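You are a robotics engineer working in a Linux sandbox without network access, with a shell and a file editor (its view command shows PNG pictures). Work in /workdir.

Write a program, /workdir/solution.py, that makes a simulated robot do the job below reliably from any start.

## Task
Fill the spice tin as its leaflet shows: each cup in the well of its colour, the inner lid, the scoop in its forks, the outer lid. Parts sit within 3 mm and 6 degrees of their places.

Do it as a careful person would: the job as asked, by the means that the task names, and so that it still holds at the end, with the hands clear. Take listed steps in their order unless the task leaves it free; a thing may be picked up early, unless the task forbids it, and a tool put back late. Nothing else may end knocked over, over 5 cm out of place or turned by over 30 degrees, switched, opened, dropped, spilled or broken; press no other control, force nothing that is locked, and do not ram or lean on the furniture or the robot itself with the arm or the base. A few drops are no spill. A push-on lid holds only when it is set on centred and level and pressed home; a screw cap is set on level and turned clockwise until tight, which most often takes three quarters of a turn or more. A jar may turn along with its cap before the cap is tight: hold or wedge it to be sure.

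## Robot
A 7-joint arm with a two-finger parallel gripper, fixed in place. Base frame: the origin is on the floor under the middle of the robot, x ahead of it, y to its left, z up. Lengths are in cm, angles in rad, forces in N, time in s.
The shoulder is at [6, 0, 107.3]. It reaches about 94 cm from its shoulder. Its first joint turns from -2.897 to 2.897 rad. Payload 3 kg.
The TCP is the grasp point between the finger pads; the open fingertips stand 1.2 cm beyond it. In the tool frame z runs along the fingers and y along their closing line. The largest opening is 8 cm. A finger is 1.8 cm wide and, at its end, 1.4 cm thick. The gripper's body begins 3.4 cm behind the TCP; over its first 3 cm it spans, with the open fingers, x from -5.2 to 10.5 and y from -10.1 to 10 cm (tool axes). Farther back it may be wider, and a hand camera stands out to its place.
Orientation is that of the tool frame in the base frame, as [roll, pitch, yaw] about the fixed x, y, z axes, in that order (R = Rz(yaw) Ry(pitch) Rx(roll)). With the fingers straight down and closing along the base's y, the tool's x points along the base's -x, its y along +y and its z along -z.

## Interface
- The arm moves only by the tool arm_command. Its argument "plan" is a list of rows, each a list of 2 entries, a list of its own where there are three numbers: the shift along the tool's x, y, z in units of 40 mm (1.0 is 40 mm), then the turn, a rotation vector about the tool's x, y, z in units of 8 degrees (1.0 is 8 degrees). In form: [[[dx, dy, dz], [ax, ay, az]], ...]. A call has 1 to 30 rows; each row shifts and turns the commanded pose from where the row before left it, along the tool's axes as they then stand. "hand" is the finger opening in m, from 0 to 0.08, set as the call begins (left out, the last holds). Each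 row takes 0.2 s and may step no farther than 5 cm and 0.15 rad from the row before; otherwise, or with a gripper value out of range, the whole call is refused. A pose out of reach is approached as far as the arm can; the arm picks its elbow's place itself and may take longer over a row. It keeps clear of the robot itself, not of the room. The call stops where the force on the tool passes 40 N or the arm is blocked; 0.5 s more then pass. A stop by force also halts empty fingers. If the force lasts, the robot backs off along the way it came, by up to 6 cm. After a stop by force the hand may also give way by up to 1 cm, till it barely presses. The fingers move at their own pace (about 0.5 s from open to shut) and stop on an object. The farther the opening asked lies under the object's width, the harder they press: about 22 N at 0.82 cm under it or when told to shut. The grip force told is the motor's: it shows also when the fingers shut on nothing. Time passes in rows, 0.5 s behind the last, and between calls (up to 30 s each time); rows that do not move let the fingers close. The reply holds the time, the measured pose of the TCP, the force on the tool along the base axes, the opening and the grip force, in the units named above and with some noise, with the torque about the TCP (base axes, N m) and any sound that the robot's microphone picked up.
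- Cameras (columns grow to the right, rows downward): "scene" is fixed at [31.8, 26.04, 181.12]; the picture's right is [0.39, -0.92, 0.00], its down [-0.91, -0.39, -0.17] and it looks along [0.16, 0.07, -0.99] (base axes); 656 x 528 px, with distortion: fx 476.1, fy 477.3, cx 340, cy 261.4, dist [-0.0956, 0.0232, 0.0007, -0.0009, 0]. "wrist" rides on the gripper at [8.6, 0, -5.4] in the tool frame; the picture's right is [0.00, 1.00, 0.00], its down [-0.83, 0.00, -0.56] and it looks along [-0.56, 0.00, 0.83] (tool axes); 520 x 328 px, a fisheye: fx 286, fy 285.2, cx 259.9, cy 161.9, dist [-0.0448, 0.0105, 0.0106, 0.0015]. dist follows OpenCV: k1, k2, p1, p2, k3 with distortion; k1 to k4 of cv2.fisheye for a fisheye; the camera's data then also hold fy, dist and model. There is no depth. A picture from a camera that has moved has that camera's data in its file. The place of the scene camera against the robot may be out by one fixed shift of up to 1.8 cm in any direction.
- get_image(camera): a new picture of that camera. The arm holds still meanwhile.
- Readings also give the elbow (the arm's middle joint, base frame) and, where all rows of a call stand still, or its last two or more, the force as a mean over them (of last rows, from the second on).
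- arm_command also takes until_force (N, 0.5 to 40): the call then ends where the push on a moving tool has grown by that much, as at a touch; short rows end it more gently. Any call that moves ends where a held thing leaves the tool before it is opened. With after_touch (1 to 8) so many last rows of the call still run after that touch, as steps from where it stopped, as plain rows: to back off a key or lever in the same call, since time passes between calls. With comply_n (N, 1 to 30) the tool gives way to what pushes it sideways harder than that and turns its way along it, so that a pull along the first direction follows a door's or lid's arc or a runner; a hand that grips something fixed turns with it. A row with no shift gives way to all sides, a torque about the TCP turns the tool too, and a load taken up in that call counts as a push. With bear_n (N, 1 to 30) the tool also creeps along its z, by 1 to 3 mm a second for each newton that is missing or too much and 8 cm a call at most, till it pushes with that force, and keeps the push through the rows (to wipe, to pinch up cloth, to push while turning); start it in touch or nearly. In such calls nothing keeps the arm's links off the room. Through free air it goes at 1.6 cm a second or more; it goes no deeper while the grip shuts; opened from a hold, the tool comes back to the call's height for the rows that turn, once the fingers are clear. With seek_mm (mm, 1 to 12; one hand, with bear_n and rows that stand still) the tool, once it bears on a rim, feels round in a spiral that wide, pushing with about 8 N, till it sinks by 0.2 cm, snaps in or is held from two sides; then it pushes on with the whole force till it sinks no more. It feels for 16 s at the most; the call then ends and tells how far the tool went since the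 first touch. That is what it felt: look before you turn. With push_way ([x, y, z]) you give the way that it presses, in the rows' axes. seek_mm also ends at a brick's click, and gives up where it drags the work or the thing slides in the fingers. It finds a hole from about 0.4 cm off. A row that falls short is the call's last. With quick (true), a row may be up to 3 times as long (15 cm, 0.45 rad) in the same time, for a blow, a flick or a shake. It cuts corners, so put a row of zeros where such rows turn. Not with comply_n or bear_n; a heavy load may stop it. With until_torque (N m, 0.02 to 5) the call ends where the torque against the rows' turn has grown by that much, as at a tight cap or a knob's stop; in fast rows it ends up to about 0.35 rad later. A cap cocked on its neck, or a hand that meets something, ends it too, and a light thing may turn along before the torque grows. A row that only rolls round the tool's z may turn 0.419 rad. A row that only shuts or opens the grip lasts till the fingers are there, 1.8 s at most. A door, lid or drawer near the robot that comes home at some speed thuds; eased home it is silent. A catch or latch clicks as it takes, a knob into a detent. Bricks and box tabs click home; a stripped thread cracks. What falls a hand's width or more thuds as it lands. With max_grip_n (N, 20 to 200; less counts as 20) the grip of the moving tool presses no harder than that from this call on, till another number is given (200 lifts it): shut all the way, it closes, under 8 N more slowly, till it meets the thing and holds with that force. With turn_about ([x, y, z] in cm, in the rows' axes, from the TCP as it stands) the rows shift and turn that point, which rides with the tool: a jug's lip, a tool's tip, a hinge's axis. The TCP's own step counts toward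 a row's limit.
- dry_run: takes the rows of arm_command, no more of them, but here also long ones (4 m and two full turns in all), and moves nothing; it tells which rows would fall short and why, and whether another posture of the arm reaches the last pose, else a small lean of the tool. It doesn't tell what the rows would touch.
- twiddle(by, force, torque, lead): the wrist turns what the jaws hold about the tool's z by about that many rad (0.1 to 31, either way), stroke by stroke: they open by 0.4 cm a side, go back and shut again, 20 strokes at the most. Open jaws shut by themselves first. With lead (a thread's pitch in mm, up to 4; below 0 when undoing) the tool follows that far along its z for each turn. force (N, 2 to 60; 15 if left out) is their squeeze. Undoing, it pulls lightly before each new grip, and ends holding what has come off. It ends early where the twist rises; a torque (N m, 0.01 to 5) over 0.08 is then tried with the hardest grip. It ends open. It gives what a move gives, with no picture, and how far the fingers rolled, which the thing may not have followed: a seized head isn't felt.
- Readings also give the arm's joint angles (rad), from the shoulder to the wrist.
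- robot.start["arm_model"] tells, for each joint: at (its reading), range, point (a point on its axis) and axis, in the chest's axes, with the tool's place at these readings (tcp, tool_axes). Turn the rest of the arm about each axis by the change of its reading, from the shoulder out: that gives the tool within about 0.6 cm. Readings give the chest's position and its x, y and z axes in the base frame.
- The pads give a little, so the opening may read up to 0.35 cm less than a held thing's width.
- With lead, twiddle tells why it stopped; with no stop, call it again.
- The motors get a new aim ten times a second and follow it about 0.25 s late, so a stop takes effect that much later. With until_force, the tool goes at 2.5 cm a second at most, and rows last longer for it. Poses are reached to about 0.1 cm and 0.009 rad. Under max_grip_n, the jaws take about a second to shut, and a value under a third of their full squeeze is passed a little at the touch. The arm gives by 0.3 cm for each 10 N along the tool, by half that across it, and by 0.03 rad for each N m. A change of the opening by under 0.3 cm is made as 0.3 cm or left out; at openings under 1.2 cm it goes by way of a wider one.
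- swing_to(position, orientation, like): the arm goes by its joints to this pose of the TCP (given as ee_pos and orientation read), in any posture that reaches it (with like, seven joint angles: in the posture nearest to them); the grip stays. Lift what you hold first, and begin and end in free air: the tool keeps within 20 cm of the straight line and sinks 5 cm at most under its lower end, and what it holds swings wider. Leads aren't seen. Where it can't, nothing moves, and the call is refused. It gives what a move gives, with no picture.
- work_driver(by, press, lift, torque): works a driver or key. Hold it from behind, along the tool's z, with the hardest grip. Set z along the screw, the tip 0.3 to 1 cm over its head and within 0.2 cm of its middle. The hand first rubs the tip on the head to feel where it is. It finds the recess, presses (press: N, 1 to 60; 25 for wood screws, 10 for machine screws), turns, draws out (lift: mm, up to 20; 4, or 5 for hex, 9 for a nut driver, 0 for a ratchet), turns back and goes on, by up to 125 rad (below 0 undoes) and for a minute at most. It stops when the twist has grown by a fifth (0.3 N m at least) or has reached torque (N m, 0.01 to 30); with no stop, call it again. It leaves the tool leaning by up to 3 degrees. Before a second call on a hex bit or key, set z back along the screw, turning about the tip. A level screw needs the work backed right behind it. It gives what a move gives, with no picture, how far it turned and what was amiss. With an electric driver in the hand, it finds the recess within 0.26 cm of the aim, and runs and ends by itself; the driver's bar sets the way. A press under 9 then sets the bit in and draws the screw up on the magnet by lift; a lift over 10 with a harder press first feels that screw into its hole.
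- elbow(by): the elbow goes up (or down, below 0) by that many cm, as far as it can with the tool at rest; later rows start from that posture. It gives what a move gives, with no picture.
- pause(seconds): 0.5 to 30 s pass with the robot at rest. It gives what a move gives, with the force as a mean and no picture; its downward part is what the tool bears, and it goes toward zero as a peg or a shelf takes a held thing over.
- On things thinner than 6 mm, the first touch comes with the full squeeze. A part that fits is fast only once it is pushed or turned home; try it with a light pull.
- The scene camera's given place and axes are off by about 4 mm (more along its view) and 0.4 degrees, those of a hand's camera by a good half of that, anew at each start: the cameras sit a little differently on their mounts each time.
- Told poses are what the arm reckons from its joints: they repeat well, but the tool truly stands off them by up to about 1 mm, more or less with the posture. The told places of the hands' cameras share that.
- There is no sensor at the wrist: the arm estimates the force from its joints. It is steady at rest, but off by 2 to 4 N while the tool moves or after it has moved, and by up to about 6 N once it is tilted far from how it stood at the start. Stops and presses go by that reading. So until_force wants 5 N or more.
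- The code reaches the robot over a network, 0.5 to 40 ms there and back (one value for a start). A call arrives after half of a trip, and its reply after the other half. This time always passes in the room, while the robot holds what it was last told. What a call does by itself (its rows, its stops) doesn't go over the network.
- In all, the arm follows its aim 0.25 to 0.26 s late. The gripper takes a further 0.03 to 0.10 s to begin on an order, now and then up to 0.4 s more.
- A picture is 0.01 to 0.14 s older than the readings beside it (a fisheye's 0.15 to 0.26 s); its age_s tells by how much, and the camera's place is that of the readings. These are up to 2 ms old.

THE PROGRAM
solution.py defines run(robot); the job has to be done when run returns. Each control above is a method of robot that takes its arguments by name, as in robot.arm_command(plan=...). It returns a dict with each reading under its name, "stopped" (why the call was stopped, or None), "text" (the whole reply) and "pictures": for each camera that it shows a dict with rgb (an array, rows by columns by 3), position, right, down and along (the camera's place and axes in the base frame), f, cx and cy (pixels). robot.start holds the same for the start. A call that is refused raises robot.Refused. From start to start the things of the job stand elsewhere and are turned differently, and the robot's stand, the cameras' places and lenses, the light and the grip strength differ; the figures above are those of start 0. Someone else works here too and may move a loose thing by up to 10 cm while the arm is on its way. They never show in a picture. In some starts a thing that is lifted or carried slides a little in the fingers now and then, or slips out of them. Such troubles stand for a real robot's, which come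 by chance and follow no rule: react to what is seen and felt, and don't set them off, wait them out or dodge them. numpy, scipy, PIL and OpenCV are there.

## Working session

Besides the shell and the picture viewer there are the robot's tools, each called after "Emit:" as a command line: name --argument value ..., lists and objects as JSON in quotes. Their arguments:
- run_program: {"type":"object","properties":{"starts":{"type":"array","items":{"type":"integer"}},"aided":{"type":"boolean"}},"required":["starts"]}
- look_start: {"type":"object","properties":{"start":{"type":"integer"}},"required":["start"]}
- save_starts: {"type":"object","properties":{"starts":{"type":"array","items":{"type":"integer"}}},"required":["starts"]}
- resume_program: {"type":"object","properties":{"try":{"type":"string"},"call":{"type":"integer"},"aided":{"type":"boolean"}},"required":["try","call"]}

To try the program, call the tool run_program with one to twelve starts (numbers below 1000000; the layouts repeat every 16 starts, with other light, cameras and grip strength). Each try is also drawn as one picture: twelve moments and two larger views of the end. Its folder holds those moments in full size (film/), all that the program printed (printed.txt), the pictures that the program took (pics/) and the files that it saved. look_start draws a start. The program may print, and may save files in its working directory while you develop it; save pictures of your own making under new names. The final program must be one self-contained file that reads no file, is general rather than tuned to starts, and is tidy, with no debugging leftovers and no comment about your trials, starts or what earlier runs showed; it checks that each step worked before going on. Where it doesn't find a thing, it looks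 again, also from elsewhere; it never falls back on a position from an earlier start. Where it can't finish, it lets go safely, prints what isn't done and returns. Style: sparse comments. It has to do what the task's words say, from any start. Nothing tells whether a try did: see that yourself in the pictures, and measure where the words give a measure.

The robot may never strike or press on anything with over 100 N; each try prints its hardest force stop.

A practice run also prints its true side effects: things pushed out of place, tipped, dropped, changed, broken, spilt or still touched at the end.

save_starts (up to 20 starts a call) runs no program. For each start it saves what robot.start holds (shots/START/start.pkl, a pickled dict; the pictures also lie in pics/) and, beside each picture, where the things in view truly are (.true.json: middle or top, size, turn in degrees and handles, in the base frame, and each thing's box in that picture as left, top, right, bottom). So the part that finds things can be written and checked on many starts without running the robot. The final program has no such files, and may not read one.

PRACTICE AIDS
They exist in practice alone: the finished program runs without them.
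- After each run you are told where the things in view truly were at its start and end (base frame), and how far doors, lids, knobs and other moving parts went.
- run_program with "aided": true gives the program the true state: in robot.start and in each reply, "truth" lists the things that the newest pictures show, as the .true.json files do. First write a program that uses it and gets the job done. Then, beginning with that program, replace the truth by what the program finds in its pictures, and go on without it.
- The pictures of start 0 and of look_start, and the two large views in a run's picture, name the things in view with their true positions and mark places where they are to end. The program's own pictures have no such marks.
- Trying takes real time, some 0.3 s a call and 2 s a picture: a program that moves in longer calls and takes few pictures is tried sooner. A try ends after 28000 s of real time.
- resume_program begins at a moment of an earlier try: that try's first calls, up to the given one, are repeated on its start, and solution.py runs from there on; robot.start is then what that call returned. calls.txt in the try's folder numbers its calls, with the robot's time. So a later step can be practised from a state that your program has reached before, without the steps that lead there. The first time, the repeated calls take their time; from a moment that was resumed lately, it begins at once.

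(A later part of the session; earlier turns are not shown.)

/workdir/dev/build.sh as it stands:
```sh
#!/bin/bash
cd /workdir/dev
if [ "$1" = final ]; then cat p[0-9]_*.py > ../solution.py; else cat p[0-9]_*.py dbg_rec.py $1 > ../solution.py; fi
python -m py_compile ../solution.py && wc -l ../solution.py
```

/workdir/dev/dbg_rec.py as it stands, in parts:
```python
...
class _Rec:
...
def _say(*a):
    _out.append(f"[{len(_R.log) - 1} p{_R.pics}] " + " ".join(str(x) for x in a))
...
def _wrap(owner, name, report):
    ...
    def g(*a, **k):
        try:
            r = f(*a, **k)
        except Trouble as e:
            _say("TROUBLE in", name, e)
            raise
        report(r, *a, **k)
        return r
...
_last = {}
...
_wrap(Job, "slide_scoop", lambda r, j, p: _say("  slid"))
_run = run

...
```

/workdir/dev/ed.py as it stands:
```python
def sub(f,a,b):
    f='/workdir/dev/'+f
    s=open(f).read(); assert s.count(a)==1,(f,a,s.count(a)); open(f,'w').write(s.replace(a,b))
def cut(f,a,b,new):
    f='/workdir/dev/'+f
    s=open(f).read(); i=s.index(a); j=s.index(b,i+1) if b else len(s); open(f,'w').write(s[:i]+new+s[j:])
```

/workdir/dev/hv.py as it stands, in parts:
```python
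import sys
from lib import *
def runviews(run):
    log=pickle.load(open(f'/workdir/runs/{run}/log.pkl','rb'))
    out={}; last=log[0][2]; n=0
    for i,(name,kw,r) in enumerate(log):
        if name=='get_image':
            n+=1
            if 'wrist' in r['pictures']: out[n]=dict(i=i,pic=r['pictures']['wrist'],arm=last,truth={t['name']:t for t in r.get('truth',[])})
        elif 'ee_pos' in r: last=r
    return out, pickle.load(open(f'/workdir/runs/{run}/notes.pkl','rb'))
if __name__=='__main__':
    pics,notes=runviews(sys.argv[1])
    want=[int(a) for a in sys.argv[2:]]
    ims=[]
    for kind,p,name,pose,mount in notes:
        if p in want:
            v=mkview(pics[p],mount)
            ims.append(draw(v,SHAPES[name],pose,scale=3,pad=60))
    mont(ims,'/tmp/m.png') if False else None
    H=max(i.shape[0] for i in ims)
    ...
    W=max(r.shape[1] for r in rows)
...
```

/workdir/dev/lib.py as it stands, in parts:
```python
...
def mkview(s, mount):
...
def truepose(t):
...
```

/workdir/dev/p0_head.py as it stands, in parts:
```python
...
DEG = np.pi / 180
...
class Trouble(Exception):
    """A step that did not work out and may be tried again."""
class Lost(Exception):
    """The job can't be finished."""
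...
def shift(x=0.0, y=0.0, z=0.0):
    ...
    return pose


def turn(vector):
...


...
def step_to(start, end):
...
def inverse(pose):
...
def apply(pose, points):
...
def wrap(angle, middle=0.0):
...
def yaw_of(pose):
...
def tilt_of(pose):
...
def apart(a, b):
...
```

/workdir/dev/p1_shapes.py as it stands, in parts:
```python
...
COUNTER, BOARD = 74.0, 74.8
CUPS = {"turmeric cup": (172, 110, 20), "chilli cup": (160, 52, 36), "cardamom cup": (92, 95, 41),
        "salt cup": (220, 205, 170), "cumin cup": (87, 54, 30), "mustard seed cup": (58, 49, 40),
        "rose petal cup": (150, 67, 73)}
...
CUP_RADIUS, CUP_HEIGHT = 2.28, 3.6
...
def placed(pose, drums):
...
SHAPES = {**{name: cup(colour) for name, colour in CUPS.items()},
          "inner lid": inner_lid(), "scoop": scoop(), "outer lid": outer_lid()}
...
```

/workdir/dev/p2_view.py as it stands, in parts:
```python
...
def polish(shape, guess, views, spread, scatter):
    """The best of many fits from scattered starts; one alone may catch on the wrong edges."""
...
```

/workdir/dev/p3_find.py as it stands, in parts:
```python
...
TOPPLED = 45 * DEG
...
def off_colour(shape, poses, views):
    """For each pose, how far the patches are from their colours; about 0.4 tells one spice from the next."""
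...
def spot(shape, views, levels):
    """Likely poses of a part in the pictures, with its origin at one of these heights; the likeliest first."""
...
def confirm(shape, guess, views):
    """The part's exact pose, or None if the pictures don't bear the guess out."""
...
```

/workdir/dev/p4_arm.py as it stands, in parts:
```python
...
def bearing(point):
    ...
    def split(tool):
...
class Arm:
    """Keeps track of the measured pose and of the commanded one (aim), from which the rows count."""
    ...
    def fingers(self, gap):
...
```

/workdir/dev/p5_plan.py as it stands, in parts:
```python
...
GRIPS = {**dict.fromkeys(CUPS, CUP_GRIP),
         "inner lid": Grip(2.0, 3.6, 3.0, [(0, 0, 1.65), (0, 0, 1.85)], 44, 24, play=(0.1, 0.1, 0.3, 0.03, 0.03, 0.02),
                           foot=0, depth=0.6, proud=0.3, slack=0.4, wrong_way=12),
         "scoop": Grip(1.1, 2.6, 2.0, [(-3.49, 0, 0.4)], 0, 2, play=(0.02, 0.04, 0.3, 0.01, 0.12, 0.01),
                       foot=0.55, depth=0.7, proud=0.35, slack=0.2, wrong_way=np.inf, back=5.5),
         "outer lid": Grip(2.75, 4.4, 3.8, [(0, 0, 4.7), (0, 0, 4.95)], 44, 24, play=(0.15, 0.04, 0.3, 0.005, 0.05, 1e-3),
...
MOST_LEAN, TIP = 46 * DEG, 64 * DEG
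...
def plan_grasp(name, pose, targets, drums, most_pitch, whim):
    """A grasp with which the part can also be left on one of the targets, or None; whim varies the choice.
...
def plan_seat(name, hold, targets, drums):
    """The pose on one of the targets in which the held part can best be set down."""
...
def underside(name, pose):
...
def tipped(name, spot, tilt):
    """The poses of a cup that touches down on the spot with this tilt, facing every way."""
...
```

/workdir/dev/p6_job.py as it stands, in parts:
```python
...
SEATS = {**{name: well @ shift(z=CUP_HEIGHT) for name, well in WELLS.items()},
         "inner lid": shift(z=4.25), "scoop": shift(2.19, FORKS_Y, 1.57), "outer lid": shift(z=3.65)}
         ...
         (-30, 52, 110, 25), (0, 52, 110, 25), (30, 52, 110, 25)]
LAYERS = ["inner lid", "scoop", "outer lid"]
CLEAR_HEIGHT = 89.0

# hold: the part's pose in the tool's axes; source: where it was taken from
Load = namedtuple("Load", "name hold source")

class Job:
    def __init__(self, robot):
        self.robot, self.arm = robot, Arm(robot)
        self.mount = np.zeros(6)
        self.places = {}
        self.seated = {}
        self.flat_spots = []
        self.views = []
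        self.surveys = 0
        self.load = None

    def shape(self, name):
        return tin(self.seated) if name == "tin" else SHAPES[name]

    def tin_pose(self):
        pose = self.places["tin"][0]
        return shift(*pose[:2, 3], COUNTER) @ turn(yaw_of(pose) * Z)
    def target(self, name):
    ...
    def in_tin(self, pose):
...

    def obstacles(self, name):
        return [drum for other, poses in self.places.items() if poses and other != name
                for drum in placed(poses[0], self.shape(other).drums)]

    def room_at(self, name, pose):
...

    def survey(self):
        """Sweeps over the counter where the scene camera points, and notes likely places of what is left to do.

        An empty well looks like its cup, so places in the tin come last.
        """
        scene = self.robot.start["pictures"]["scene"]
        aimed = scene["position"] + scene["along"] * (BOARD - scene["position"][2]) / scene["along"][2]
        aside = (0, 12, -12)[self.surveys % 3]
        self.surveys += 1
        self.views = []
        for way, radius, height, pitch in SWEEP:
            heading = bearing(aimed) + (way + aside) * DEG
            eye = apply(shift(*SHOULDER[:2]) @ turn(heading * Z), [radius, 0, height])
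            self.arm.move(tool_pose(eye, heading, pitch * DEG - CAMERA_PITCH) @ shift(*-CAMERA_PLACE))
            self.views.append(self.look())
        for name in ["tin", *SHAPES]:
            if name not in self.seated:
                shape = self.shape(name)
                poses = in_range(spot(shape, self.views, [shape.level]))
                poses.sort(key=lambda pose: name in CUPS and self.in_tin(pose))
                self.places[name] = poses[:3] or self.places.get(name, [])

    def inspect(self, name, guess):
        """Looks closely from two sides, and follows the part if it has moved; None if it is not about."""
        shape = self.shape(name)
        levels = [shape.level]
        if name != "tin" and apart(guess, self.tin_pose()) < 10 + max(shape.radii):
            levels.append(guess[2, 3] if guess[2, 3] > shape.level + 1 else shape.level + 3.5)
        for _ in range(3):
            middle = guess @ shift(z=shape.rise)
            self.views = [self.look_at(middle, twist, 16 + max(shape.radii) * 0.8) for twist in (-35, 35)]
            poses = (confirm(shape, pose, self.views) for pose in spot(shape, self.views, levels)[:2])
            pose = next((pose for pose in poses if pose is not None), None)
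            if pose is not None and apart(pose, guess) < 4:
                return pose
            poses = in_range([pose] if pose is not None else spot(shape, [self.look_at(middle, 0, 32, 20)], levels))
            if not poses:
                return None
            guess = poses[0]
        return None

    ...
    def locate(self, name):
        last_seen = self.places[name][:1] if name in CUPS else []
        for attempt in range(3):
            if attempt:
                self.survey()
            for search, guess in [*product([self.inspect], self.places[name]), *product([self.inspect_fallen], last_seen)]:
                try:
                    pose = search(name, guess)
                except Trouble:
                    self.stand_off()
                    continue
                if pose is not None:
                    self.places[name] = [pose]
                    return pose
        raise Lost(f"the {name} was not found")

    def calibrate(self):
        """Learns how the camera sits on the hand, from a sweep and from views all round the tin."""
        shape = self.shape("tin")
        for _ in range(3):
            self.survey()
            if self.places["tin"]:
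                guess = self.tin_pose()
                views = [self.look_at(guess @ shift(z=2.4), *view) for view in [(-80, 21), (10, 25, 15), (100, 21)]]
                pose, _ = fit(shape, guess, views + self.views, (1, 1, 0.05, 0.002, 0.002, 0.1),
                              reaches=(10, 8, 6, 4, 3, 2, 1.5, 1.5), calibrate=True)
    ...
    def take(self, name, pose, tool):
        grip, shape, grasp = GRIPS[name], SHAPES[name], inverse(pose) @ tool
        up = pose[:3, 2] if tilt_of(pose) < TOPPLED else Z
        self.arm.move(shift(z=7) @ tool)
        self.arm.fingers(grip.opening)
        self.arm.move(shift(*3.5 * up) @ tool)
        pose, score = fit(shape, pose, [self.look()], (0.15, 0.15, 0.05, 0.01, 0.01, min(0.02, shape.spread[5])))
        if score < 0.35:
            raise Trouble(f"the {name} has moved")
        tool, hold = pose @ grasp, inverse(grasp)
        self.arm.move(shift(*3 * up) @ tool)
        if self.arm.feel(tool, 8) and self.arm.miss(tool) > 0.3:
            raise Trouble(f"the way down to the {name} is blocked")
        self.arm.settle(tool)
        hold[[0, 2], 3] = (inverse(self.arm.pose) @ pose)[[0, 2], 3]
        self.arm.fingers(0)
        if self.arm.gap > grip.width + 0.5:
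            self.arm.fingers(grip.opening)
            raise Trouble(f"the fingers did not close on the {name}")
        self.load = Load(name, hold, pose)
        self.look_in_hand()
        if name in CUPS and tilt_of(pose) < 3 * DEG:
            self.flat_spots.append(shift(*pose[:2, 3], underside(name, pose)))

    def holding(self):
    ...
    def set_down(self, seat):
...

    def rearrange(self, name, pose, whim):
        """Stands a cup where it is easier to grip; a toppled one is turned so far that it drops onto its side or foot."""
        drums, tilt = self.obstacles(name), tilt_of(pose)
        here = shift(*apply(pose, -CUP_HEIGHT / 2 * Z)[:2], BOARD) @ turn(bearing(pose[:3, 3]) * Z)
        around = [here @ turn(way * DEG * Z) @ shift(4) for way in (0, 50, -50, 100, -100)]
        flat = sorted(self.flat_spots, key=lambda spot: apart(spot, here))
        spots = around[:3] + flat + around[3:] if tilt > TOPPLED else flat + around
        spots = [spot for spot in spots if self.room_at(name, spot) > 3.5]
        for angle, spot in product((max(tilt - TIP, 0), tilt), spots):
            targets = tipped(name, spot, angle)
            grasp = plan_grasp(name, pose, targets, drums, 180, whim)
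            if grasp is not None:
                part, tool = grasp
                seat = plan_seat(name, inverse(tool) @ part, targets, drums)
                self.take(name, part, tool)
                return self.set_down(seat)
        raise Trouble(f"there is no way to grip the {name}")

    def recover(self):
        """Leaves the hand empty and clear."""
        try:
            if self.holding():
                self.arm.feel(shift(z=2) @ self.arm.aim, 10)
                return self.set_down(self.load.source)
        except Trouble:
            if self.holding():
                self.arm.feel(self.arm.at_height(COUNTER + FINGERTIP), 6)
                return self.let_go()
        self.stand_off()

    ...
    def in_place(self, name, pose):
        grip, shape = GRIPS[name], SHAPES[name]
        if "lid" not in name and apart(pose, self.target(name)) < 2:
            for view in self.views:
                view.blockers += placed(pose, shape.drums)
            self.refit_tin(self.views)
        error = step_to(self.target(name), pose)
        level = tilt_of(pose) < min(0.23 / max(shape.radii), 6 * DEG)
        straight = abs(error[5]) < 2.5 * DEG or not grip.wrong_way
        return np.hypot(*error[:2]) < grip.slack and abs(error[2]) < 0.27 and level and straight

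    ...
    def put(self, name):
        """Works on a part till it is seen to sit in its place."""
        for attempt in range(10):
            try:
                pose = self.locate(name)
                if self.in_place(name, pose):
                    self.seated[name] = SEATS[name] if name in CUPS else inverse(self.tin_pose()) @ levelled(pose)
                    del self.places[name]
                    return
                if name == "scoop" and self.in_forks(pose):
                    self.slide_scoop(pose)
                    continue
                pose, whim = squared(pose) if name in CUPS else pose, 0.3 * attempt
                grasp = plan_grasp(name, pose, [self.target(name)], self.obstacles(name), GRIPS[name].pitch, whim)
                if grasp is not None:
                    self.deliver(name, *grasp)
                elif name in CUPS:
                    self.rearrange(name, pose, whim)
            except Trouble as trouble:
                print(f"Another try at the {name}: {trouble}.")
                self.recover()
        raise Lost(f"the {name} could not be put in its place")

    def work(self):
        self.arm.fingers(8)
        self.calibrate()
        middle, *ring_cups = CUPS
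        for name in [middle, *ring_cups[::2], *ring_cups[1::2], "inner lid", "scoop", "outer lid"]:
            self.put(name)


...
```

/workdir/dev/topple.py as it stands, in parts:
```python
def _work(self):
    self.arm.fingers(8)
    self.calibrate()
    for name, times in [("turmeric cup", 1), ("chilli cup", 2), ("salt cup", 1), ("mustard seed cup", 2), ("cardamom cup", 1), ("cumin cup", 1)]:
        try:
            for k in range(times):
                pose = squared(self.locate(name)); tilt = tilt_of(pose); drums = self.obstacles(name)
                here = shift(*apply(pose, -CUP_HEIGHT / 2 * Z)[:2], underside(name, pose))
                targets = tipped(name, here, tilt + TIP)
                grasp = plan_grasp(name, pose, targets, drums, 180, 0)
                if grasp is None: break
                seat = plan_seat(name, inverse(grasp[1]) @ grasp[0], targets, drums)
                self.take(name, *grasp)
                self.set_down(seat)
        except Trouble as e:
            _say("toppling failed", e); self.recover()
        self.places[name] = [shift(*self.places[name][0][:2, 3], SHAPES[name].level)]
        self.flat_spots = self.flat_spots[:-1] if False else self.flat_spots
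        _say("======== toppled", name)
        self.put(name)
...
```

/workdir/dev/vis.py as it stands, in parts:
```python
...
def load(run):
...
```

```bash
cd /workdir; python - <<'EOF'
import pickle,numpy as np
np.set_printoptions(precision=2,suppress=True,linewidth=200)
log=pickle.load(open('runs/024_start42/lite.pkl','rb'))
for i,(n,kw,r) in enumerate(log):
    if i<283: continue
    t={t['name'][:5]:(t['centre'],t['yaw'],t.get('tilt')) for t in r.get('truth',[]) if t['name'][:5] in('inner','woode','outer','round')}
    if n=='get_image': print(i,'pic',t)
    else: print(i,n,len(kw.get('plan',[])),{k:v for k,v in kw.items() if k!='plan'},np.array(r['ee_pos']),np.array(r['orientation']),r['finger_gap'],r['ft_force'],(r['stopped'] or '')[:50])
EOF
cd dev; python pv.py 024_start42 1.5 0 0 520 328 88 89 90 91
```

```text
283 arm_command 17 {} [46.95 40.51 89.06] [ 3.14 -0.1  -1.75] 8.0 [-1.2, 0.4, -0.7] 
284 pic {'round': ([48.5, 45.5, 76.4], -41.0, 0), 'inner': ([48.4, 45.5, 79.4], -41.0, 0), 'woode': ([45.3, 42.1, 79.8], -42.0, 0), 'outer': ([81.4, 31.6, 77.6], 46.0, 4)}
285 arm_command 21 {} [77.36 32.1  92.48] [-3.14 -0.04  2.92] 8.0 [-3.3, 0.0, 0.0] 
286 pic {'round': ([48.5, 45.5, 76.4], -41.0, 0), 'inner': ([48.4, 45.5, 79.4], -41.0, 0), 'woode': ([45.3, 42.1, 79.8], -42.0, 0), 'outer': ([81.4, 31.6, 77.6], 46.0, 4)}
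287 arm_command 17 {} [79.1  27.91 92.53] [-3.14 -0.03 -2.14] 8.0 [-1.3, 0.3, 0.5] 
288 pic {'round': ([48.5, 45.5, 76.4], -41.0, 0), 'inner': ([48.4, 45.5, 79.4], -41.0, 0), 'woode': ([45.3, 42.1, 79.8], -42.0, 0), 'outer': ([81.4, 31.6, 77.6], 46.0, 4)}
289 arm_command 12 {} [81.41 31.55 87.27] [-3.13  0.2  -2.88] 8.0 [-1.9, 1.1, 1.5] 
290 arm_command 3 {'hand': 0.044000000000000004} [81.41 31.55 87.27] [-3.13  0.2  -2.88] 4.4 [-1.9, 1.0, 1.5] 
291 arm_command 5 {} [81.63 31.61 83.7 ] [-3.13  0.2  -2.88] 4.4 [-1.1, 1.0, 0.9] 
292 pic {'round': ([48.5, 45.5, 76.4], -41.0, 0), 'inner': ([48.4, 45.5, 79.4], -41.0, 0), 'woode': ([45.3, 42.1, 79.8], -42.0, 0), 'outer': ([81.4, 31.6, 77.6], 46.0, 4)}
293 arm_command 4 {} [81.63 31.62 83.27] [-3.13  0.2  -2.88] 4.4 [-1.7, 1.0, 1.4] 
294 arm_command 8 {'until_force': 8} [81.44 31.62 80.29] [-3.13  0.2  -2.88] 4.4 [-1.4, 0.2, 0.8] 
295 arm_command 4 {} [81.39 31.58 80.27] [-3.13  0.2  -2.88] 4.4 [-1.8, 0.8, -0.3] 
296 arm_command 3 {'hand': 0.0} [81.39 31.58 80.26] [-3.13  0.2  -2.88] 2.74 [-1.3, 0.8, -0.2] 
297 pic {'round': ([48.5, 45.5, 76.4], -41.0, 0), 'inner': ([48.4, 45.5, 79.4], -41.0, 0), 'woode': ([45.3, 42.1, 79.8], -42.0, 0), 'outer': ([81.4, 31.6, 77.6], 46.0, 4)}
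298 arm_command 13 {} [81.41 31.61 89.38] [-3.13  0.2  -2.88] 2.74 [-1.1, 1.4, -2.2] 
299 arm_command 27 {} [48.41 45.42 88.81] [ 3.14  0.27 -2.3 ] 2.74 [-1.9, -0.7, -2.4] 
300 pic {'round': ([48.5, 45.5, 76.4], -41.0, 0), 'inner': ([48.4, 45.5, 79.4], -41.0, 0), 'woode': ([45.3, 42.1, 79.8], -42.0, 0), 'outer': ([48.5, 45.6, 86.2], 79.0, 1)}
301 arm_command 8 {'until_force': 10} [48.4  45.41 85.96] [ 3.14  0.28 -2.3 ] 2.74 [-1.2, -0.2, -0.3] 
302 pic {'round': ([48.5, 45.5, 76.4], -41.0, 0), 'inner': ([48.4, 45.5, 79.4], -41.0, 0), 'woode': ([45.3, 42.1, 79.8], -42.0, 0), 'outer': ([48.5, 45.6, 83.3], 79.0, 1)}
303 arm_command 4 {} [48.29 45.39 85.25] [-3.14  0.28 -2.3 ] 2.74 [-1.6, -1.3, 0.2] 
304 arm_command 4 {} [48.33 45.4  85.32] [-3.14  0.29 -2.29] 2.74 [-1.7, -2.0, -0.1] 
305 arm_command 21 {'until_force': 6} [48.4  45.41 82.89] [ 3.14  0.29 -2.3 ] 2.75 [-1.4, -2.8, 0.4] stopped in row 20: the force on the tool changed b
306 arm_command 14 {'until_force': 20} [48.42 45.45 82.88] [ 3.14  0.29 -2.3 ] 2.75 [-2.1, -1.3, 1.9] stopped in row 9: the force on the tool changed by
307 arm_command 3 {'hand': 0.038} [48.37 45.41 82.84] [-3.14  0.29 -2.3 ] 3.85 [-0.6, -0.9, 0.2] 
308 arm_command 7 {'until_force': 10} [48.32 45.38 85.25] [-3.14  0.29 -2.3 ] 3.85 [-1.4, -0.9, 0.2] 
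309 arm_command 5 {} [48.37 45.39 89.02] [-3.14  0.29 -2.3 ] 3.85 [-3.0, 0.7, 0.2] 
310 arm_command 3 {'hand': 0.08} [48.37 45.4  89.02] [-3.14  0.29 -2.3 ] 8.0 [-3.0, 0.6, 0.3] 
311 arm_command 11 {} [45.59 45.   95.3 ] [-3.14 -0.1  -2.93] 8.0 [-1.8, -0.7, -1.2] 
312 pic {'round': ([48.5, 45.4, 76.4], -41.0, 0), 'inner': ([48.6, 45.4, 79.4], -37.0, 0), 'woode': ([45.9, 41.4, 79.8], -37.0, 0), 'outer': ([48.5, 45.5, 80.5], 70.0, 0)}
313 arm_command 17 {} [48.09 42.71 95.36] [ 3.14 -0.1  -1.71] 8.0 [-3.7, 0.3, 0.5] 
314 pic {'round': ([48.5, 45.4, 76.4], -41.0, 0), 'inner': ([48.6, 45.4, 79.4], -37.0, 0), 'woode': ([45.9, 41.4, 79.8], -37.0, 0), 'outer': ([48.5, 45.5, 80.5], 70.0, 0)}
315 arm_command 7 {'until_force': 10} [48.09 42.65 97.83] [ 3.14 -0.1  -1.71] 8.0 [-0.2, -0.7, -2.2] 
316 arm_command 4 {} [48.09 42.66 97.85] [ 3.14 -0.1  -1.71] 8.0 [-0.2, -0.7, -2.1] 
317 arm_command 3 {'hand': 0.08} [48.09 42.66 97.85] [ 3.14 -0.1  -1.71] 8.0 [-0.2, -0.7, -2.2] 
```

View /tmp/m.png

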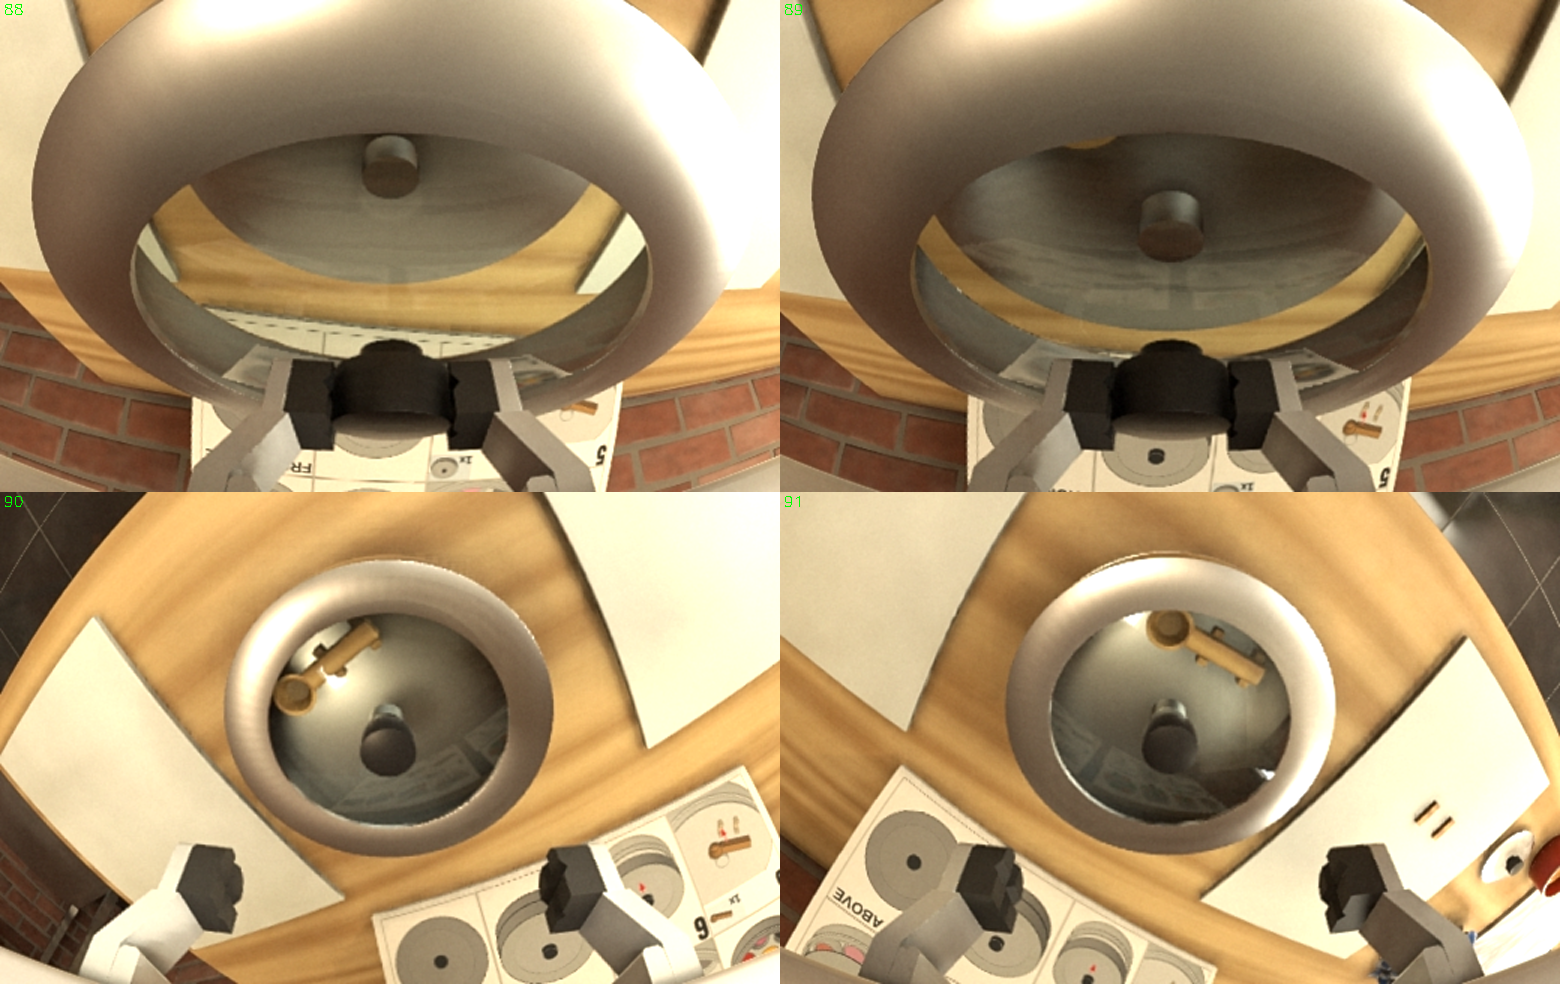

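```bash
cd /workdir; sed -n 298,312p runs/024_start42/calls.txt | cut -c1-160; python - <<'EOF'
import pickle
log=pickle.load(open('runs/024_start42/lite.pkl','rb'))
calls=[(n,kw) for n,kw,r in log[303:310]]
src='''import numpy as np
CALLS=%r
def run(robot):
    def show(tag):
        r=robot.get_image(camera="wrist")
        print(tag,{t["name"][:5]:(t["centre"],t["yaw"],t.get("tilt")) for t in r.get("truth",[]) if t["name"][:5] in("inner","woode","outer","round")})
    for i,(n,kw) in enumerate(CALLS):
        r=getattr(robot,n)(**kw)
        print(303+i,r["ee_pos"],r["ft_force"],r["finger_gap"],(r["stopped"] or "")[:30])
        if i>=1: show("   ")
'''%(calls,)
open('solution.py','w').write(src)
EOF
```

```text
298 584.5 s arm_command
299 590.4 s arm_command
300 590.4 s get_image
301 592.8 s arm_command
302 592.8 s get_image
303 594.4 s arm_command
304 595.7 s arm_command
305 600.3 s arm_command
306 602.6 s arm_command
307 604.0 s arm_command
308 605.9 s arm_command
309 607.4 s arm_command
310 608.8 s arm_command
311 611.5 s arm_command
312 611.5 s get_image
```

Emit:
resume_program --try "024_start42" --call 302 --aided true

```text
start 42: the program ran to its end; ended at 607 s after 13 calls; force stops 0; side effects: none; picture: runs/025_start42/film.png
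truly, at the start (base frame, cm): round spice tin middle [48.4, 45.5, 76.4], turned -41.0 degrees; turmeric cup middle [59.7, 37.0, 76.3], turned -127.0 degrees; chilli cup middle [14.6, 52.3, 76.3], turned -74.0 degrees; cardamom cup middle [70.2, 23.5, 76.6], turned -32.0 degrees; salt cup middle [22.0, 49.0, 76.6], turned 55.0 degrees; cumin cup middle [47.5, 19.0, 76.3], turned -96.0 degrees; mustard seed cup middle [32.4, 49.1, 76.2], turned -159.0 degrees; rose petal cup middle [54.7, 31.7, 76.3], turned 31.0 degrees; inner lid middle [33.2, 70.0, 76.0], turned -45.0 degrees; wooden spice scoop middle [25.3, 61.7, 75.9], turned -45.0 degrees; outer lid middle [81.4, 31.6, 77.6], turned 46.0 degrees; spice board middle [67.5, 25.1, 74.4], turned -45.0 degrees
truly, at the end (base frame, cm): round spice tin middle [48.5, 45.5, 76.4], turned -41.0 degrees; inner lid middle [48.5, 45.6, 79.4], turned -41.0 degrees; wooden spice scoop middle [45.3, 42.1, 79.8], turned -42.0 degrees; outer lid middle [48.5, 45.6, 80.5], turned 78.0 degrees; spice board middle [67.5, 25.1, 74.4], turned -45.0 degrees; spice board middle [27.9, 64.7, 74.7], turned -45.0 degrees; spice tin leaflet middle [68.1, 71.6, 87.3], turned -53.0 degrees
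303 [48.34, 45.34, 85.31] [-2.3, -0.2, -0.6] 2.74 
304 [48.34, 45.34, 85.31] [-2.2, -0.1, -0.6] 2.74 
    {'round': ([48.5, 45.5, 76.4], -41.0, 0), 'inner': ([48.4, 45.5, 79.4], -41.0, 0), 'woode': ([45.3, 42.1, 79.8], -42.0, 0), 'outer': ([48.5, 45.5, 82.7], 79.0, 1)}
305 [48.43, 45.42, 83.15] [-1.4, -0.6, -0.6] 2.74 stopped in row 18: the force o
    {'round': ([48.5, 45.5, 76.4], -41.0, 0), 'inner': ([48.5, 45.5, 79.4], -41.0, 0), 'woode': ([45.3, 42.1, 79.8], -42.0, 0), 'outer': ([48.5, 45.5, 80.5], 78.0, 0)}
306 [48.41, 45.47, 83.14] [-1.7, -0.5, -0.5] 2.74 stopped in row 9: the force on
    {'round': ([48.5, 45.5, 76.4], -41.0, 0), 'inner': ([48.5, 45.6, 79.4], -41.0, 0), 'woode': ([45.3, 42.1, 79.8], -42.0, 0), 'outer': ([48.5, 45.6, 80.5], 78.0, 0)}
307 [48.36, 45.37, 83.13] [-1.7, -0.4, 0.1] 3.84 
    {'round': ([48.5, 45.5, 76.4], -41.0, 0), 'inner': ([48.5, 45.6, 79.4], -41.0, 0), 'woode': ([45.3, 42.1, 79.8], -42.0, 0), 'outer': ([48.5, 45.6, 80.5], 78.0, 0)}
308 [48.36, 45.4, 85.63] [-1.2, -1.1, -1.2] 3.84 
    {'round': ([48.5, 45.5, 76.4], -41.0, 0), 'inner': ([48.5, 45.6, 79.4], -41.0, 0), 'woode': ([45.3, 42.1, 79.8], -42.0, 0), 'outer': ([48.5, 45.6, 80.5], 78.0, 0)}
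309 [48.34, 45.43, 89.25] [-3.6, -0.2, 1.3] 3.84 
    {'round': ([48.5, 45.5, 76.4], -41.0, 0), 'inner': ([48.5, 45.6, 79.4], -41.0, 0), 'woode': ([45.3, 42.1, 79.8], -42.0, 0), 'outer': ([48.5, 45.6, 80.5], 78.0, 0)}
```

```bash
cd /workdir/dev; cat > t51.py <<'EOF'
import os; os.environ['OMP_NUM_THREADS']='1'; os.environ['OPENBLAS_NUM_THREADS']='1'
from hv import *
from multiprocessing import Pool
import glob
def ev(run):
    pics,notes=runviews(run)
    n=[n for n in notes if n[0]=='inspect' and n[2]=='outer lid']
    tn=[n for n in notes if n[0]=='tin' and 'scoop' in n[2]]
    if len(n)<2 or not tn: return run+' -'
    n=n[-1]; seated,tp=tn[-1][2],tn[-1][3]; tp=shift(*tp[:2,3],COUNTER)@turn(yaw_of(tp)*Z)
    views=[mkview(pics[p],n[4]) for p in (n[1]-1,n[1])]; T=pics[n[1]]['truth']
    for v in views: v.blockers+=placed(n[3],SHAPES['outer lid'].drums)
    sh=SHAPES['scoop']; g=tp@seated['scoop']
    cands=spot(sh,views,[g[2,3]])
    sc=polish(sh,cands[0] if cands else g,views,sh.spread,np.array(sh.spread)*[0.1,0.1,0.3,1,1,0.1])
    ok=confirm(sh,sc.pose,views) is not None
    s2=polish(sh,g,views,(0.3,0.3,0.05,0.02,0.01,0.04),(0.15,0.1,0,0,0,0.02))
    for v in views: v.blockers+=placed(s2.pose,sh.drums)
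    lid=polish(SHAPES['inner lid'],tp@seated['inner lid'],views,(0.3,0.3,0.05,0.003,0.003,0.05),(0.1,0.1,0,0,0,0.03))
    te=step_to(truepose(T['inner lid'])@SEATS['scoop'],truepose(T['wooden spice scoop'])) if 'inner lid' in T else np.zeros(6)
    e=step_to(lid.pose@SEATS['scoop'],s2.pose)
    return f"{run} n{len(cands)} ok {ok} score {sc.score:.2f}/{s2.score:.2f} miss {off_colour(sh,[sc.pose],views)[0]:.2f} lid {lid.score:.2f} rel {e[:3].round(2)} true {te[:2].round(2)} yaw {wrap(yaw_of(lid.pose)-yaw_of(tp))/DEG:.1f} true {T['inner lid']['yaw']-T.get('round spice tin',T['inner lid'])['yaw']}"
if __name__=='__main__':
    with Pool(2) as p:
        for s in p.imap(ev,sorted(f.split('/')[-2] for f in glob.glob('/workdir/runs/02[2-4]*/log.pkl'))): print(s,flush=True)
EOF
python t51.py
```

```text
022_start32 n6 ok True score 0.57/0.55 miss 0.13 lid 0.26 rel [-0.16 -0.    0.06] true [-0.19  0.03] yaw 0.9 true 0.0
022_start33 n10 ok True score 0.61/0.60 miss 0.11 lid 0.32 rel [-0.06 -0.01  0.13] true [-0.11 -0.08] yaw -0.4 true -1.0
022_start34 n12 ok True score 0.57/0.56 miss 0.09 lid 0.24 rel [ 0.03  0.04 -0.  ] true [-0.06 -0.03] yaw -0.8 true 0.0
022_start35 n8 ok True score 0.58/0.58 miss 0.15 lid 0.29 rel [-0.16 -0.16  0.06] true [-0.21 -0.14] yaw 0.8 true -1.0
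022_start36 -
022_start37 n6 ok True score 0.66/0.65 miss 0.08 lid 0.30 rel [-0.01 -0.02  0.1 ] true [-0.09 -0.04] yaw 0.6 true -1.0
022_start38 -
022_start39 n10 ok True score 0.51/0.49 miss 0.08 lid 0.30 rel [-0.09 -0.01  0.07] true [-0.12 -0.01] yaw 0.1 true 0.0
023_start35 n9 ok True score 0.58/0.58 miss 0.14 lid 0.27 rel [-0.03 -0.02 -0.02] true [0.14 0.06] yaw 1.2 true 0.0
023_start36 n20 ok True score 0.59/0.57 miss 0.09 lid 0.32 rel [-0.03 -0.09  0.07] true [ 0.01 -0.12] yaw 0.4 true 0.0
023_start38 n6 ok True score 0.56/0.56 miss 0.14 lid 0.32 rel [-0.09  0.03  0.08] true [-0.11  0.04] yaw 1.1 true 2.0
023_start40 n8 ok True score 0.60/0.60 miss 0.10 lid 0.22 rel [-0.06  0.05 -0.02] true [-0.12  0.03] yaw 0.1 true 1.0
024_start40 n5 ok True score 0.59/0.58 miss 0.13 lid 0.20 rel [-0.05 -0.04  0.02] true [-0.16 -0.04] yaw 0.3 true 0.0
024_start41 n4 ok True score 0.58/0.57 miss 0.14 lid 0.33 rel [-0.03  0.04  0.06] true [0.03 0.1 ] yaw 0.0 true 0.0
024_start42 n8 ok True score 0.60/0.58 miss 0.09 lid 0.33 rel [ 0.29 -0.02  0.06] true [ 0.27 -0.12] yaw 4.4 true 4.0
024_start43 n9 ok False score 0.49/0.41 miss 0.12 lid 0.24 rel [-0.06  0.01  0.06] true [-0.06  0.07] yaw 0.6 true -1.0
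024_start44 -
024_start45 n10 ok True score 0.58/0.58 miss 0.11 lid 0.29 rel [-0.05 -0.14  0.01] true [ 0.02 -0.06] yaw 0.4 true -1.0
024_start46 n6 ok True score 0.61/0.57 miss 0.12 lid 0.30 rel [-0.05 -0.06  0.1 ] true [-0.02  0.06] yaw -0.3 true -1.0
024_start47 n6 ok True score 0.65/0.63 miss 0.08 lid 0.31 rel [-0.09  0.06  0.11] true [-0.07  0.07] yaw -0.3 true 0.0
```

```bash
cd /workdir/dev; cat > /tmp/e5.py <<'EOF'
import sys; sys.path.insert(0,'/workdir/dev')
from ed import *
F='p6_job.py'
sub(F, '''CLEAR_HEIGHT = 89.0
''', '''LAYERS = ["inner lid", "scoop", "outer lid"]
CLEAR_HEIGHT = 89.0
''')
sub(F, '''class Job:
    def __init__(self, robot):
        self.robot, self.arm = robot, Arm(robot)
        self.mount = np.zeros(6)
        self.places = {}
        self.seated = {}
        self.flat_spots = []
''', '''class Job:
    def __init__(self, robot):
        self.robot, self.arm = robot, Arm(robot)
        self.mount = np.zeros(6)
        self.places = {}  # likely poses of the tin and of the loose parts
        self.guessed = set()  # those not yet seen closely
        self.sources = {}  # where the parts were first taken from
        self.seated = {}  # poses of the finished parts, in the tin's axes
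''')
sub(F, '''    def obstacles(self, name):
        return [drum for other, poses in self.places.items() if poses and other != name
''', '''    def obstacles(self, *left_out):
        return [drum for other, poses in self.places.items() if poses and other not in left_out
''')
sub(F, '''        An empty well looks like its cup, so places in the tin come last.
''', '''        The tin looks like a lid and an empty well like its cup, so places in the tin come last.
''')
sub(F, '''                poses.sort(key=lambda pose: name in CUPS and self.in_tin(pose))
                self.places[name] = poses[:3] or self.places.get(name, [])
''', '''                poses.sort(key=lambda pose: name != "tin" and self.in_tin(pose))
                self.places[name] = poses[:3] or self.places.get(name, [])
                self.guessed.add(name)
''')
sub(F, '''16 + max(shape.radii) * 0.8) for twist in (-35, 35)]
''', '''16 + max(shape.radii) * 0.8) for twist in (-35, 35)]
            self.screen(self.obstacles(name, "tin", *self.guessed))
''')
sub(F, '''    def survey(self):''', '''    def screen(self, drums):
        for view in self.views:
            view.blockers += drums

    def survey(self):''')
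sub(F, '''                    self.places[name] = [pose]
                    return pose
        raise Lost(f"the {name} was not found")
''', '''                    self.places[name] = [pose]
                    self.guessed.discard(name)
                    return pose
        raise Lost(f"the {name} was not found")

    def check_neighbours(self, *poses):
        """Makes sure of the parts that are only guessed to be near these poses; false if there are none."""
        near = [name for name in SHAPES if name in self.guessed
                and any(apart(guess, pose) < 20 for guess, pose in product(self.places[name][:1], poses))]
        for name in near:
            self.locate(name)
        return bool(near)
''')
sub(F, '''        if name in CUPS and tilt_of(pose) < 3 * DEG:
            self.flat_spots.append(shift(*pose[:2, 3], underside(name, pose)))
''', '')
sub(F, '''        self.load = Load(name, hold, pose)
''', '''        self.load = Load(name, hold, pose)
        self.sources.setdefault(name, pose)
''')
cut(F, '    def rearrange(self', '    def recover', '''    def set_aside(self, name, pose, targets, whim):
        """Moves a part onto one of the targets; false if no grasp serves for that."""
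        drums = self.obstacles(name)
        grasp = plan_grasp(name, pose, targets, drums, 180 if name in CUPS else GRIPS[name].pitch, whim)
        if grasp is None:
            return False
        part, tool = grasp
        seat = plan_seat(name, inverse(tool) @ part, targets, drums)
        self.take(name, part, tool)
        self.set_down(seat)
        return True

    def rearrange(self, name, pose, whim):
        """Stands a cup where it is easier to grip; a toppled one is turned so far that it drops onto its side or foot."""
        here = shift(*apply(pose, -CUP_HEIGHT / 2 * Z)[:2], BOARD) @ turn(bearing(pose[:3, 3]) * Z)
        around = [here @ turn(way * DEG * Z) @ shift(4) for way in (0, 50, -50, 100, -100)]
        flat = [shift(*source[:2, 3], underside(other, source)) for other, source in self.sources.items()
                if tilt_of(source) < 3 * DEG]
        flat.sort(key=lambda place: apart(place, here))
        tilt = tilt_of(pose)
        places = around[:3] + flat + around[3:] if tilt > TOPPLED else flat + around
        for angle, place in product(sorted({max(tilt - TIP, 0), tilt}), places):
            if self.room_at(name, place) > 3.5 and self.set_aside(name, pose, tipped(name, place, angle), whim):
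                return
        raise Trouble(f"there is no way to grip the {name}")

''')
sub(F, '''            for view in self.views:
                view.blockers += placed(pose, shape.drums)
''', '''            self.screen(placed(pose, shape.drums))
''')
sub(F, '''                elif name in CUPS:
''', '''                elif not self.check_neighbours(pose, self.target(name)) and name in CUPS:
''')
cut(F, '    def work(self):', '\n\ndef run', '''    def undisturbed(self):
        """Whether the inner lid and the scoop, seen through the outer lid's glass, still sit as they should."""
        poses = {name: self.tin_pose() @ self.seated[name] for name in LAYERS}
        self.screen(placed(poses["outer lid"], SHAPES["outer lid"].drums))
        for name in ("scoop", "inner lid"):
            poses[name] = polish(SHAPES[name], poses[name], self.views,
                                 (0.4, 0.4, 0.05, 0.01, 0.01, 0.05), (0.2, 0.1, 0, 0, 0, 0.03)).pose
            self.screen(placed(poses[name], SHAPES[name].drums))
        turned = wrap(yaw_of(poses["inner lid"]) - yaw_of(self.tin_pose()))
        return apart(poses["inner lid"] @ SEATS["scoop"], poses["scoop"]) < 0.25 and abs(turned) < 4 * DEG

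    def reopen(self):
        """Takes the outer lid off again, so that what lies under it can be put right."""
        for name in LAYERS:
            self.places[name] = [self.tin_pose() @ self.seated.pop(name)]
        for attempt in range(4):
            try:
                pose = self.locate("outer lid")
                if not self.in_tin(pose):
                    return
                self.set_aside("outer lid", pose, [self.sources["outer lid"]], 0.3 * attempt)
            except Trouble:
                self.recover()
        raise Lost("the outer lid could not be taken off again")

    def work(self):
        self.arm.fingers(8)
        self.calibrate()
        middle, *ring_cups = CUPS
        for name in [middle, *ring_cups[::2], *ring_cups[1::2]]:
            self.put(name)
        for attempt in range(3):
            if attempt:
                print("Something has shifted under the outer lid, so it comes off again.")
                self.reopen()
            for name in LAYERS:
                self.put(name)
            if self.undisturbed():
                return
        del self.seated["scoop"]
        raise Lost("the scoop does not stay in its place")
''')
sub('dbg_rec.py', '''_run = run''', '''_wrap(Job, "undisturbed", lambda r, j: _say("undisturbed", r, f"score {_last['before']:.2f}/{_last['polish']:.2f}"))
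_wrap(Job, "check_neighbours", lambda r, j, *p: _say("neighbours", r))
_run = run''')
sub('topple.py', '''        self.flat_spots = self.flat_spots[:-1] if False else self.flat_spots
''', '')
EOF
python /tmp/e5.py
cat > redo.py <<'EOF'


_SEAT0 = {k: SEATS[k].copy() for k in LAYERS}
def _work(self):
    self.arm.fingers(8)
    self.calibrate()
    SEATS["inner lid"] = _SEAT0["inner lid"] @ turn(6 * DEG * Z)
    SEATS["scoop"] = _SEAT0["scoop"] @ shift(0.5)
    for name in LAYERS:
        self.put(name)
    SEATS.update(_SEAT0)
    if not self.undisturbed():
        self.reopen()
        for name in LAYERS:
            self.put(name)
        self.undisturbed()
Job.work = _work
EOF
./build.sh redo.py
```

```text
1315 ../solution.py
```

Emit:
run_program --starts '[44,42,38]' --aided true

```text
start 44: the program ran to its end; ended at 267 s after 117 calls; force stops 0; side effects: none; picture: runs/026_start44/film.png
truly, at the start (base frame, cm): round spice tin middle [67.9, 42.4, 76.4], turned -163.0 degrees; turmeric cup middle [66.4, 17.0, 76.6], turned -48.0 degrees; chilli cup middle [32.0, 59.4, 76.6], turned 30.0 degrees; cardamom cup middle [78.8, -1.6, 76.6], turned -82.0 degrees; salt cup middle [38.0, 35.4, 76.2], turned -136.0 degrees; cumin cup middle [71.9, 12.6, 76.6], turned -4.0 degrees; mustard seed cup middle [33.7, 48.6, 76.6], turned -10.0 degrees; rose petal cup middle [82.7, 9.6, 76.6], turned -67.0 degrees; inner lid middle [48.9, 67.0, 76.0], turned -45.0 degrees; wooden spice scoop middle [39.4, 54.6, 75.9], turned -45.0 degrees; outer lid middle [88.0, 23.3, 77.7], turned -45.0 degrees
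truly, at the end (base frame, cm): round spice tin middle [67.9, 42.4, 76.4], turned -163.0 degrees; turmeric cup middle [66.4, 17.0, 76.6], turned -48.0 degrees; chilli cup middle [32.0, 59.4, 76.6], turned 30.0 degrees; cardamom cup middle [78.8, -1.6, 76.6], turned -82.0 degrees; salt cup middle [38.0, 35.4, 76.2], turned -136.0 degrees; cumin cup middle [71.9, 12.6, 76.6], turned -4.0 degrees; mustard seed cup middle [33.7, 48.6, 76.6], turned -10.0 degrees; rose petal cup middle [82.7, 9.6, 76.6], turned -67.0 degrees; inner lid middle [67.9, 42.5, 79.4], turned -158.0 degrees; wooden spice scoop middle [39.4, 54.6, 75.9], turned -45.0 degrees; outer lid middle [88.0, 23.3, 77.7], turned -45.0 degrees; spice board middle [42.1, 57.6, 74.7], turned -45.0 degrees; tiffin lid middle [23.5, 65.6, 75.4], turned 135.0 degrees; blue napkin middle [32.7, 81.5, 76.6], its own corners [[31.5, 82.6, 74.0], [40.2, 86.4, 74.5], [32.0, 88.6, 74.1], [24.9, 80.9, 74.7]], 14% lying open; red tiffin tin middle [12.5, 69.4, 76.3], turned -45.0 degrees
Stopped: the scoop could not be put in its place. Not done: turmeric cup, chilli cup, cardamom cup, salt cup, cumin cup, mustard seed cup, rose petal cup, scoop, outer lid.
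cpu 48.6 pics 50 calls 118

start 42: the program ran to its end; ended at 267 s after 116 calls; force stops 0; side effects: none; picture: runs/026_start42/film.png
truly, at the start (base frame, cm): round spice tin middle [48.4, 45.5, 76.4], turned -41.0 degrees; turmeric cup middle [59.7, 37.0, 76.3], turned -127.0 degrees; chilli cup middle [14.6, 52.3, 76.3], turned -74.0 degrees; cardamom cup middle [70.2, 23.5, 76.6], turned -32.0 degrees; salt cup middle [22.0, 49.0, 76.6], turned 55.0 degrees; cumin cup middle [47.5, 19.0, 76.3], turned -96.0 degrees; mustard seed cup middle [32.4, 49.1, 76.2], turned -159.0 degrees; rose petal cup middle [54.7, 31.7, 76.3], turned 31.0 degrees; inner lid middle [33.2, 70.0, 76.0], turned -45.0 degrees; wooden spice scoop middle [25.3, 61.7, 75.9], turned -45.0 degrees; outer lid middle [81.4, 31.6, 77.6], turned 46.0 degrees; spice board middle [67.5, 25.1, 74.4], turned -45.0 degrees
truly, at the end (base frame, cm): round spice tin middle [48.4, 45.5, 76.4], turned -41.0 degrees; turmeric cup middle [59.7, 37.0, 76.3], turned -127.0 degrees; chilli cup middle [14.6, 52.3, 76.3], turned -74.0 degrees; cardamom cup middle [70.2, 23.5, 76.6], turned -32.0 degrees; salt cup middle [22.0, 49.0, 76.6], turned 55.0 degrees; cumin cup middle [47.5, 19.0, 76.3], turned -96.0 degrees; mustard seed cup middle [32.4, 49.1, 76.2], turned -159.0 degrees; rose petal cup middle [54.7, 31.7, 76.3], turned 31.0 degrees; inner lid middle [48.5, 45.6, 79.4], turned -35.0 degrees; wooden spice scoop middle [25.3, 61.7, 75.9], turned -45.0 degrees; outer lid middle [81.4, 31.6, 77.6], turned 46.0 degrees; spice board middle [27.9, 64.7, 74.7], turned -45.0 degrees; tiffin lid middle [9.3, 72.7, 75.4], turned 135.0 degrees; blue napkin middle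 [18.6, 88.5, 76.6], its own corners [[17.3, 89.7, 74.0], [26.1, 93.4, 74.5], [17.9, 95.6, 74.1], [10.7, 88.0, 74.7]], 14% lying open; red tiffin tin middle [-1.6, 76.4, 76.3], turned -45.0 degrees; spice tin leaflet middle [68.1, 71.6, 87.3], turned -53.0 degrees
Stopped: the scoop could not be put in its place. Not done: turmeric cup, chilli cup, cardamom cup, salt cup, cumin cup, mustard seed cup, rose petal cup, scoop, outer lid.
cpu 45.3 pics 49 calls 117

start 38: the program ran to its end; ended at 249 s after 108 calls; force stops 0; side effects: none; picture: runs/026_start38/film.png
truly, at the start (base frame, cm): round spice tin middle [49.6, 39.2, 76.4], turned 63.0 degrees; turmeric cup middle [60.2, 23.9, 76.6], turned -48.0 degrees; chilli cup middle [29.2, 56.4, 76.6], turned -43.0 degrees; cardamom cup middle [71.9, 14.5, 76.6], turned 71.0 degrees; salt cup middle [26.3, 63.1, 76.6], turned 156.0 degrees; cumin cup middle [65.3, 18.1, 76.6], turned -48.0 degrees; mustard seed cup middle [14.8, 60.2, 75.8], turned 176.0 degrees; rose petal cup middle [70.8, 22.9, 76.6], turned -48.0 degrees; inner lid middle [42.8, 71.1, 76.0], turned -43.0 degrees; wooden spice scoop middle [35.2, 62.5, 75.9], turned -43.0 degrees; outer lid middle [88.6, 32.4, 77.6], turned 133.0 degrees; spice board middle [74.7, 26.4, 74.4], turned -48.0 degrees
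truly, at the end (base frame, cm): round spice tin middle [49.6, 39.3, 76.4], turned 63.0 degrees; turmeric cup middle [60.2, 23.9, 76.6], turned -48.0 degrees; chilli cup middle [29.2, 56.4, 76.6], turned -43.0 degrees; cardamom cup middle [71.9, 14.5, 76.6], turned 71.0 degrees; salt cup middle [26.3, 63.1, 76.6], turned 156.0 degrees; cumin cup middle [65.3, 18.1, 76.6], turned -48.0 degrees; mustard seed cup middle [14.8, 60.2, 75.8], turned 176.0 degrees; rose petal cup middle [70.8, 22.9, 76.6], turned -48.0 degrees; inner lid middle [49.7, 39.3, 79.4], turned 69.0 degrees; wooden spice scoop middle [35.2, 62.5, 75.9], turned -43.0 degrees; outer lid middle [88.6, 32.4, 77.6], turned 133.0 degrees; spice board middle [37.7, 65.6, 74.7], turned -43.0 degrees; tiffin lid middle [16.4, 72.7, 75.4], turned 135.0 degrees; blue napkin middle [25.7, 88.5, 76.6], its own corners [[24.4, 89.7, 74.0], [33.2, 93.4, 74.5], [24.9, 95.6, 74.1], [17.8, 88.0, 74.7]], 14% lying open; red tiffin tin middle [5.4, 76.4, 76.3], turned -45.0 degrees; spice tin leaflet middle [77.3, 70.8, 87.3], turned -42.0 degrees
Stopped: the scoop could not be put in its place. Not done: turmeric cup, chilli cup, cardamom cup, salt cup, cumin cup, mustard seed cup, rose petal cup, scoop, outer lid.
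cpu 43.1 pics 45 calls 109
```

```bash
cd /workdir; tail -8 runs/026_start42/debug.txt | cut -c1-160; cd dev; cat > redo.py <<'EOF'


_SEAT0 = {k: SEATS[k].copy() for k in LAYERS}
def _work(self):
    self.arm.fingers(8)
    self.calibrate()
    SEATS["inner lid"] = _SEAT0["inner lid"] @ turn(6 * DEG * Z)
    self.put("inner lid"); self.put("scoop")
    SEATS["scoop"] = _SEAT0["scoop"] @ shift(0.5)
    del self.seated["scoop"]; self.places["scoop"] = [self.target("scoop")]
    self.put("scoop"); self.put("outer lid")
    SEATS.update(_SEAT0)
    if not self.undisturbed():
        self.reopen()
        for name in LAYERS:
            self.put(name)
        self.undisturbed()
Job.work = _work
EOF
./build.sh redo.py
```

```text
[105 p45]   no grasp
[105 p45] neighbours False
[109 p47] inspect scoop true [25.3, 61.7, 75.9] err [ 0.   -0.05  0.09] tilt 0.7/0 dyaw -0.1 score 0.75
[109 p47]   no grasp
[109 p47] neighbours False
[113 p49] inspect scoop true [25.3, 61.7, 75.9] err [ 0.01 -0.05  0.11] tilt 0.8/0 dyaw -0.2 score 0.74
[113 p49]   no grasp
[113 p49] neighbours False
1316 ../solution.py
```

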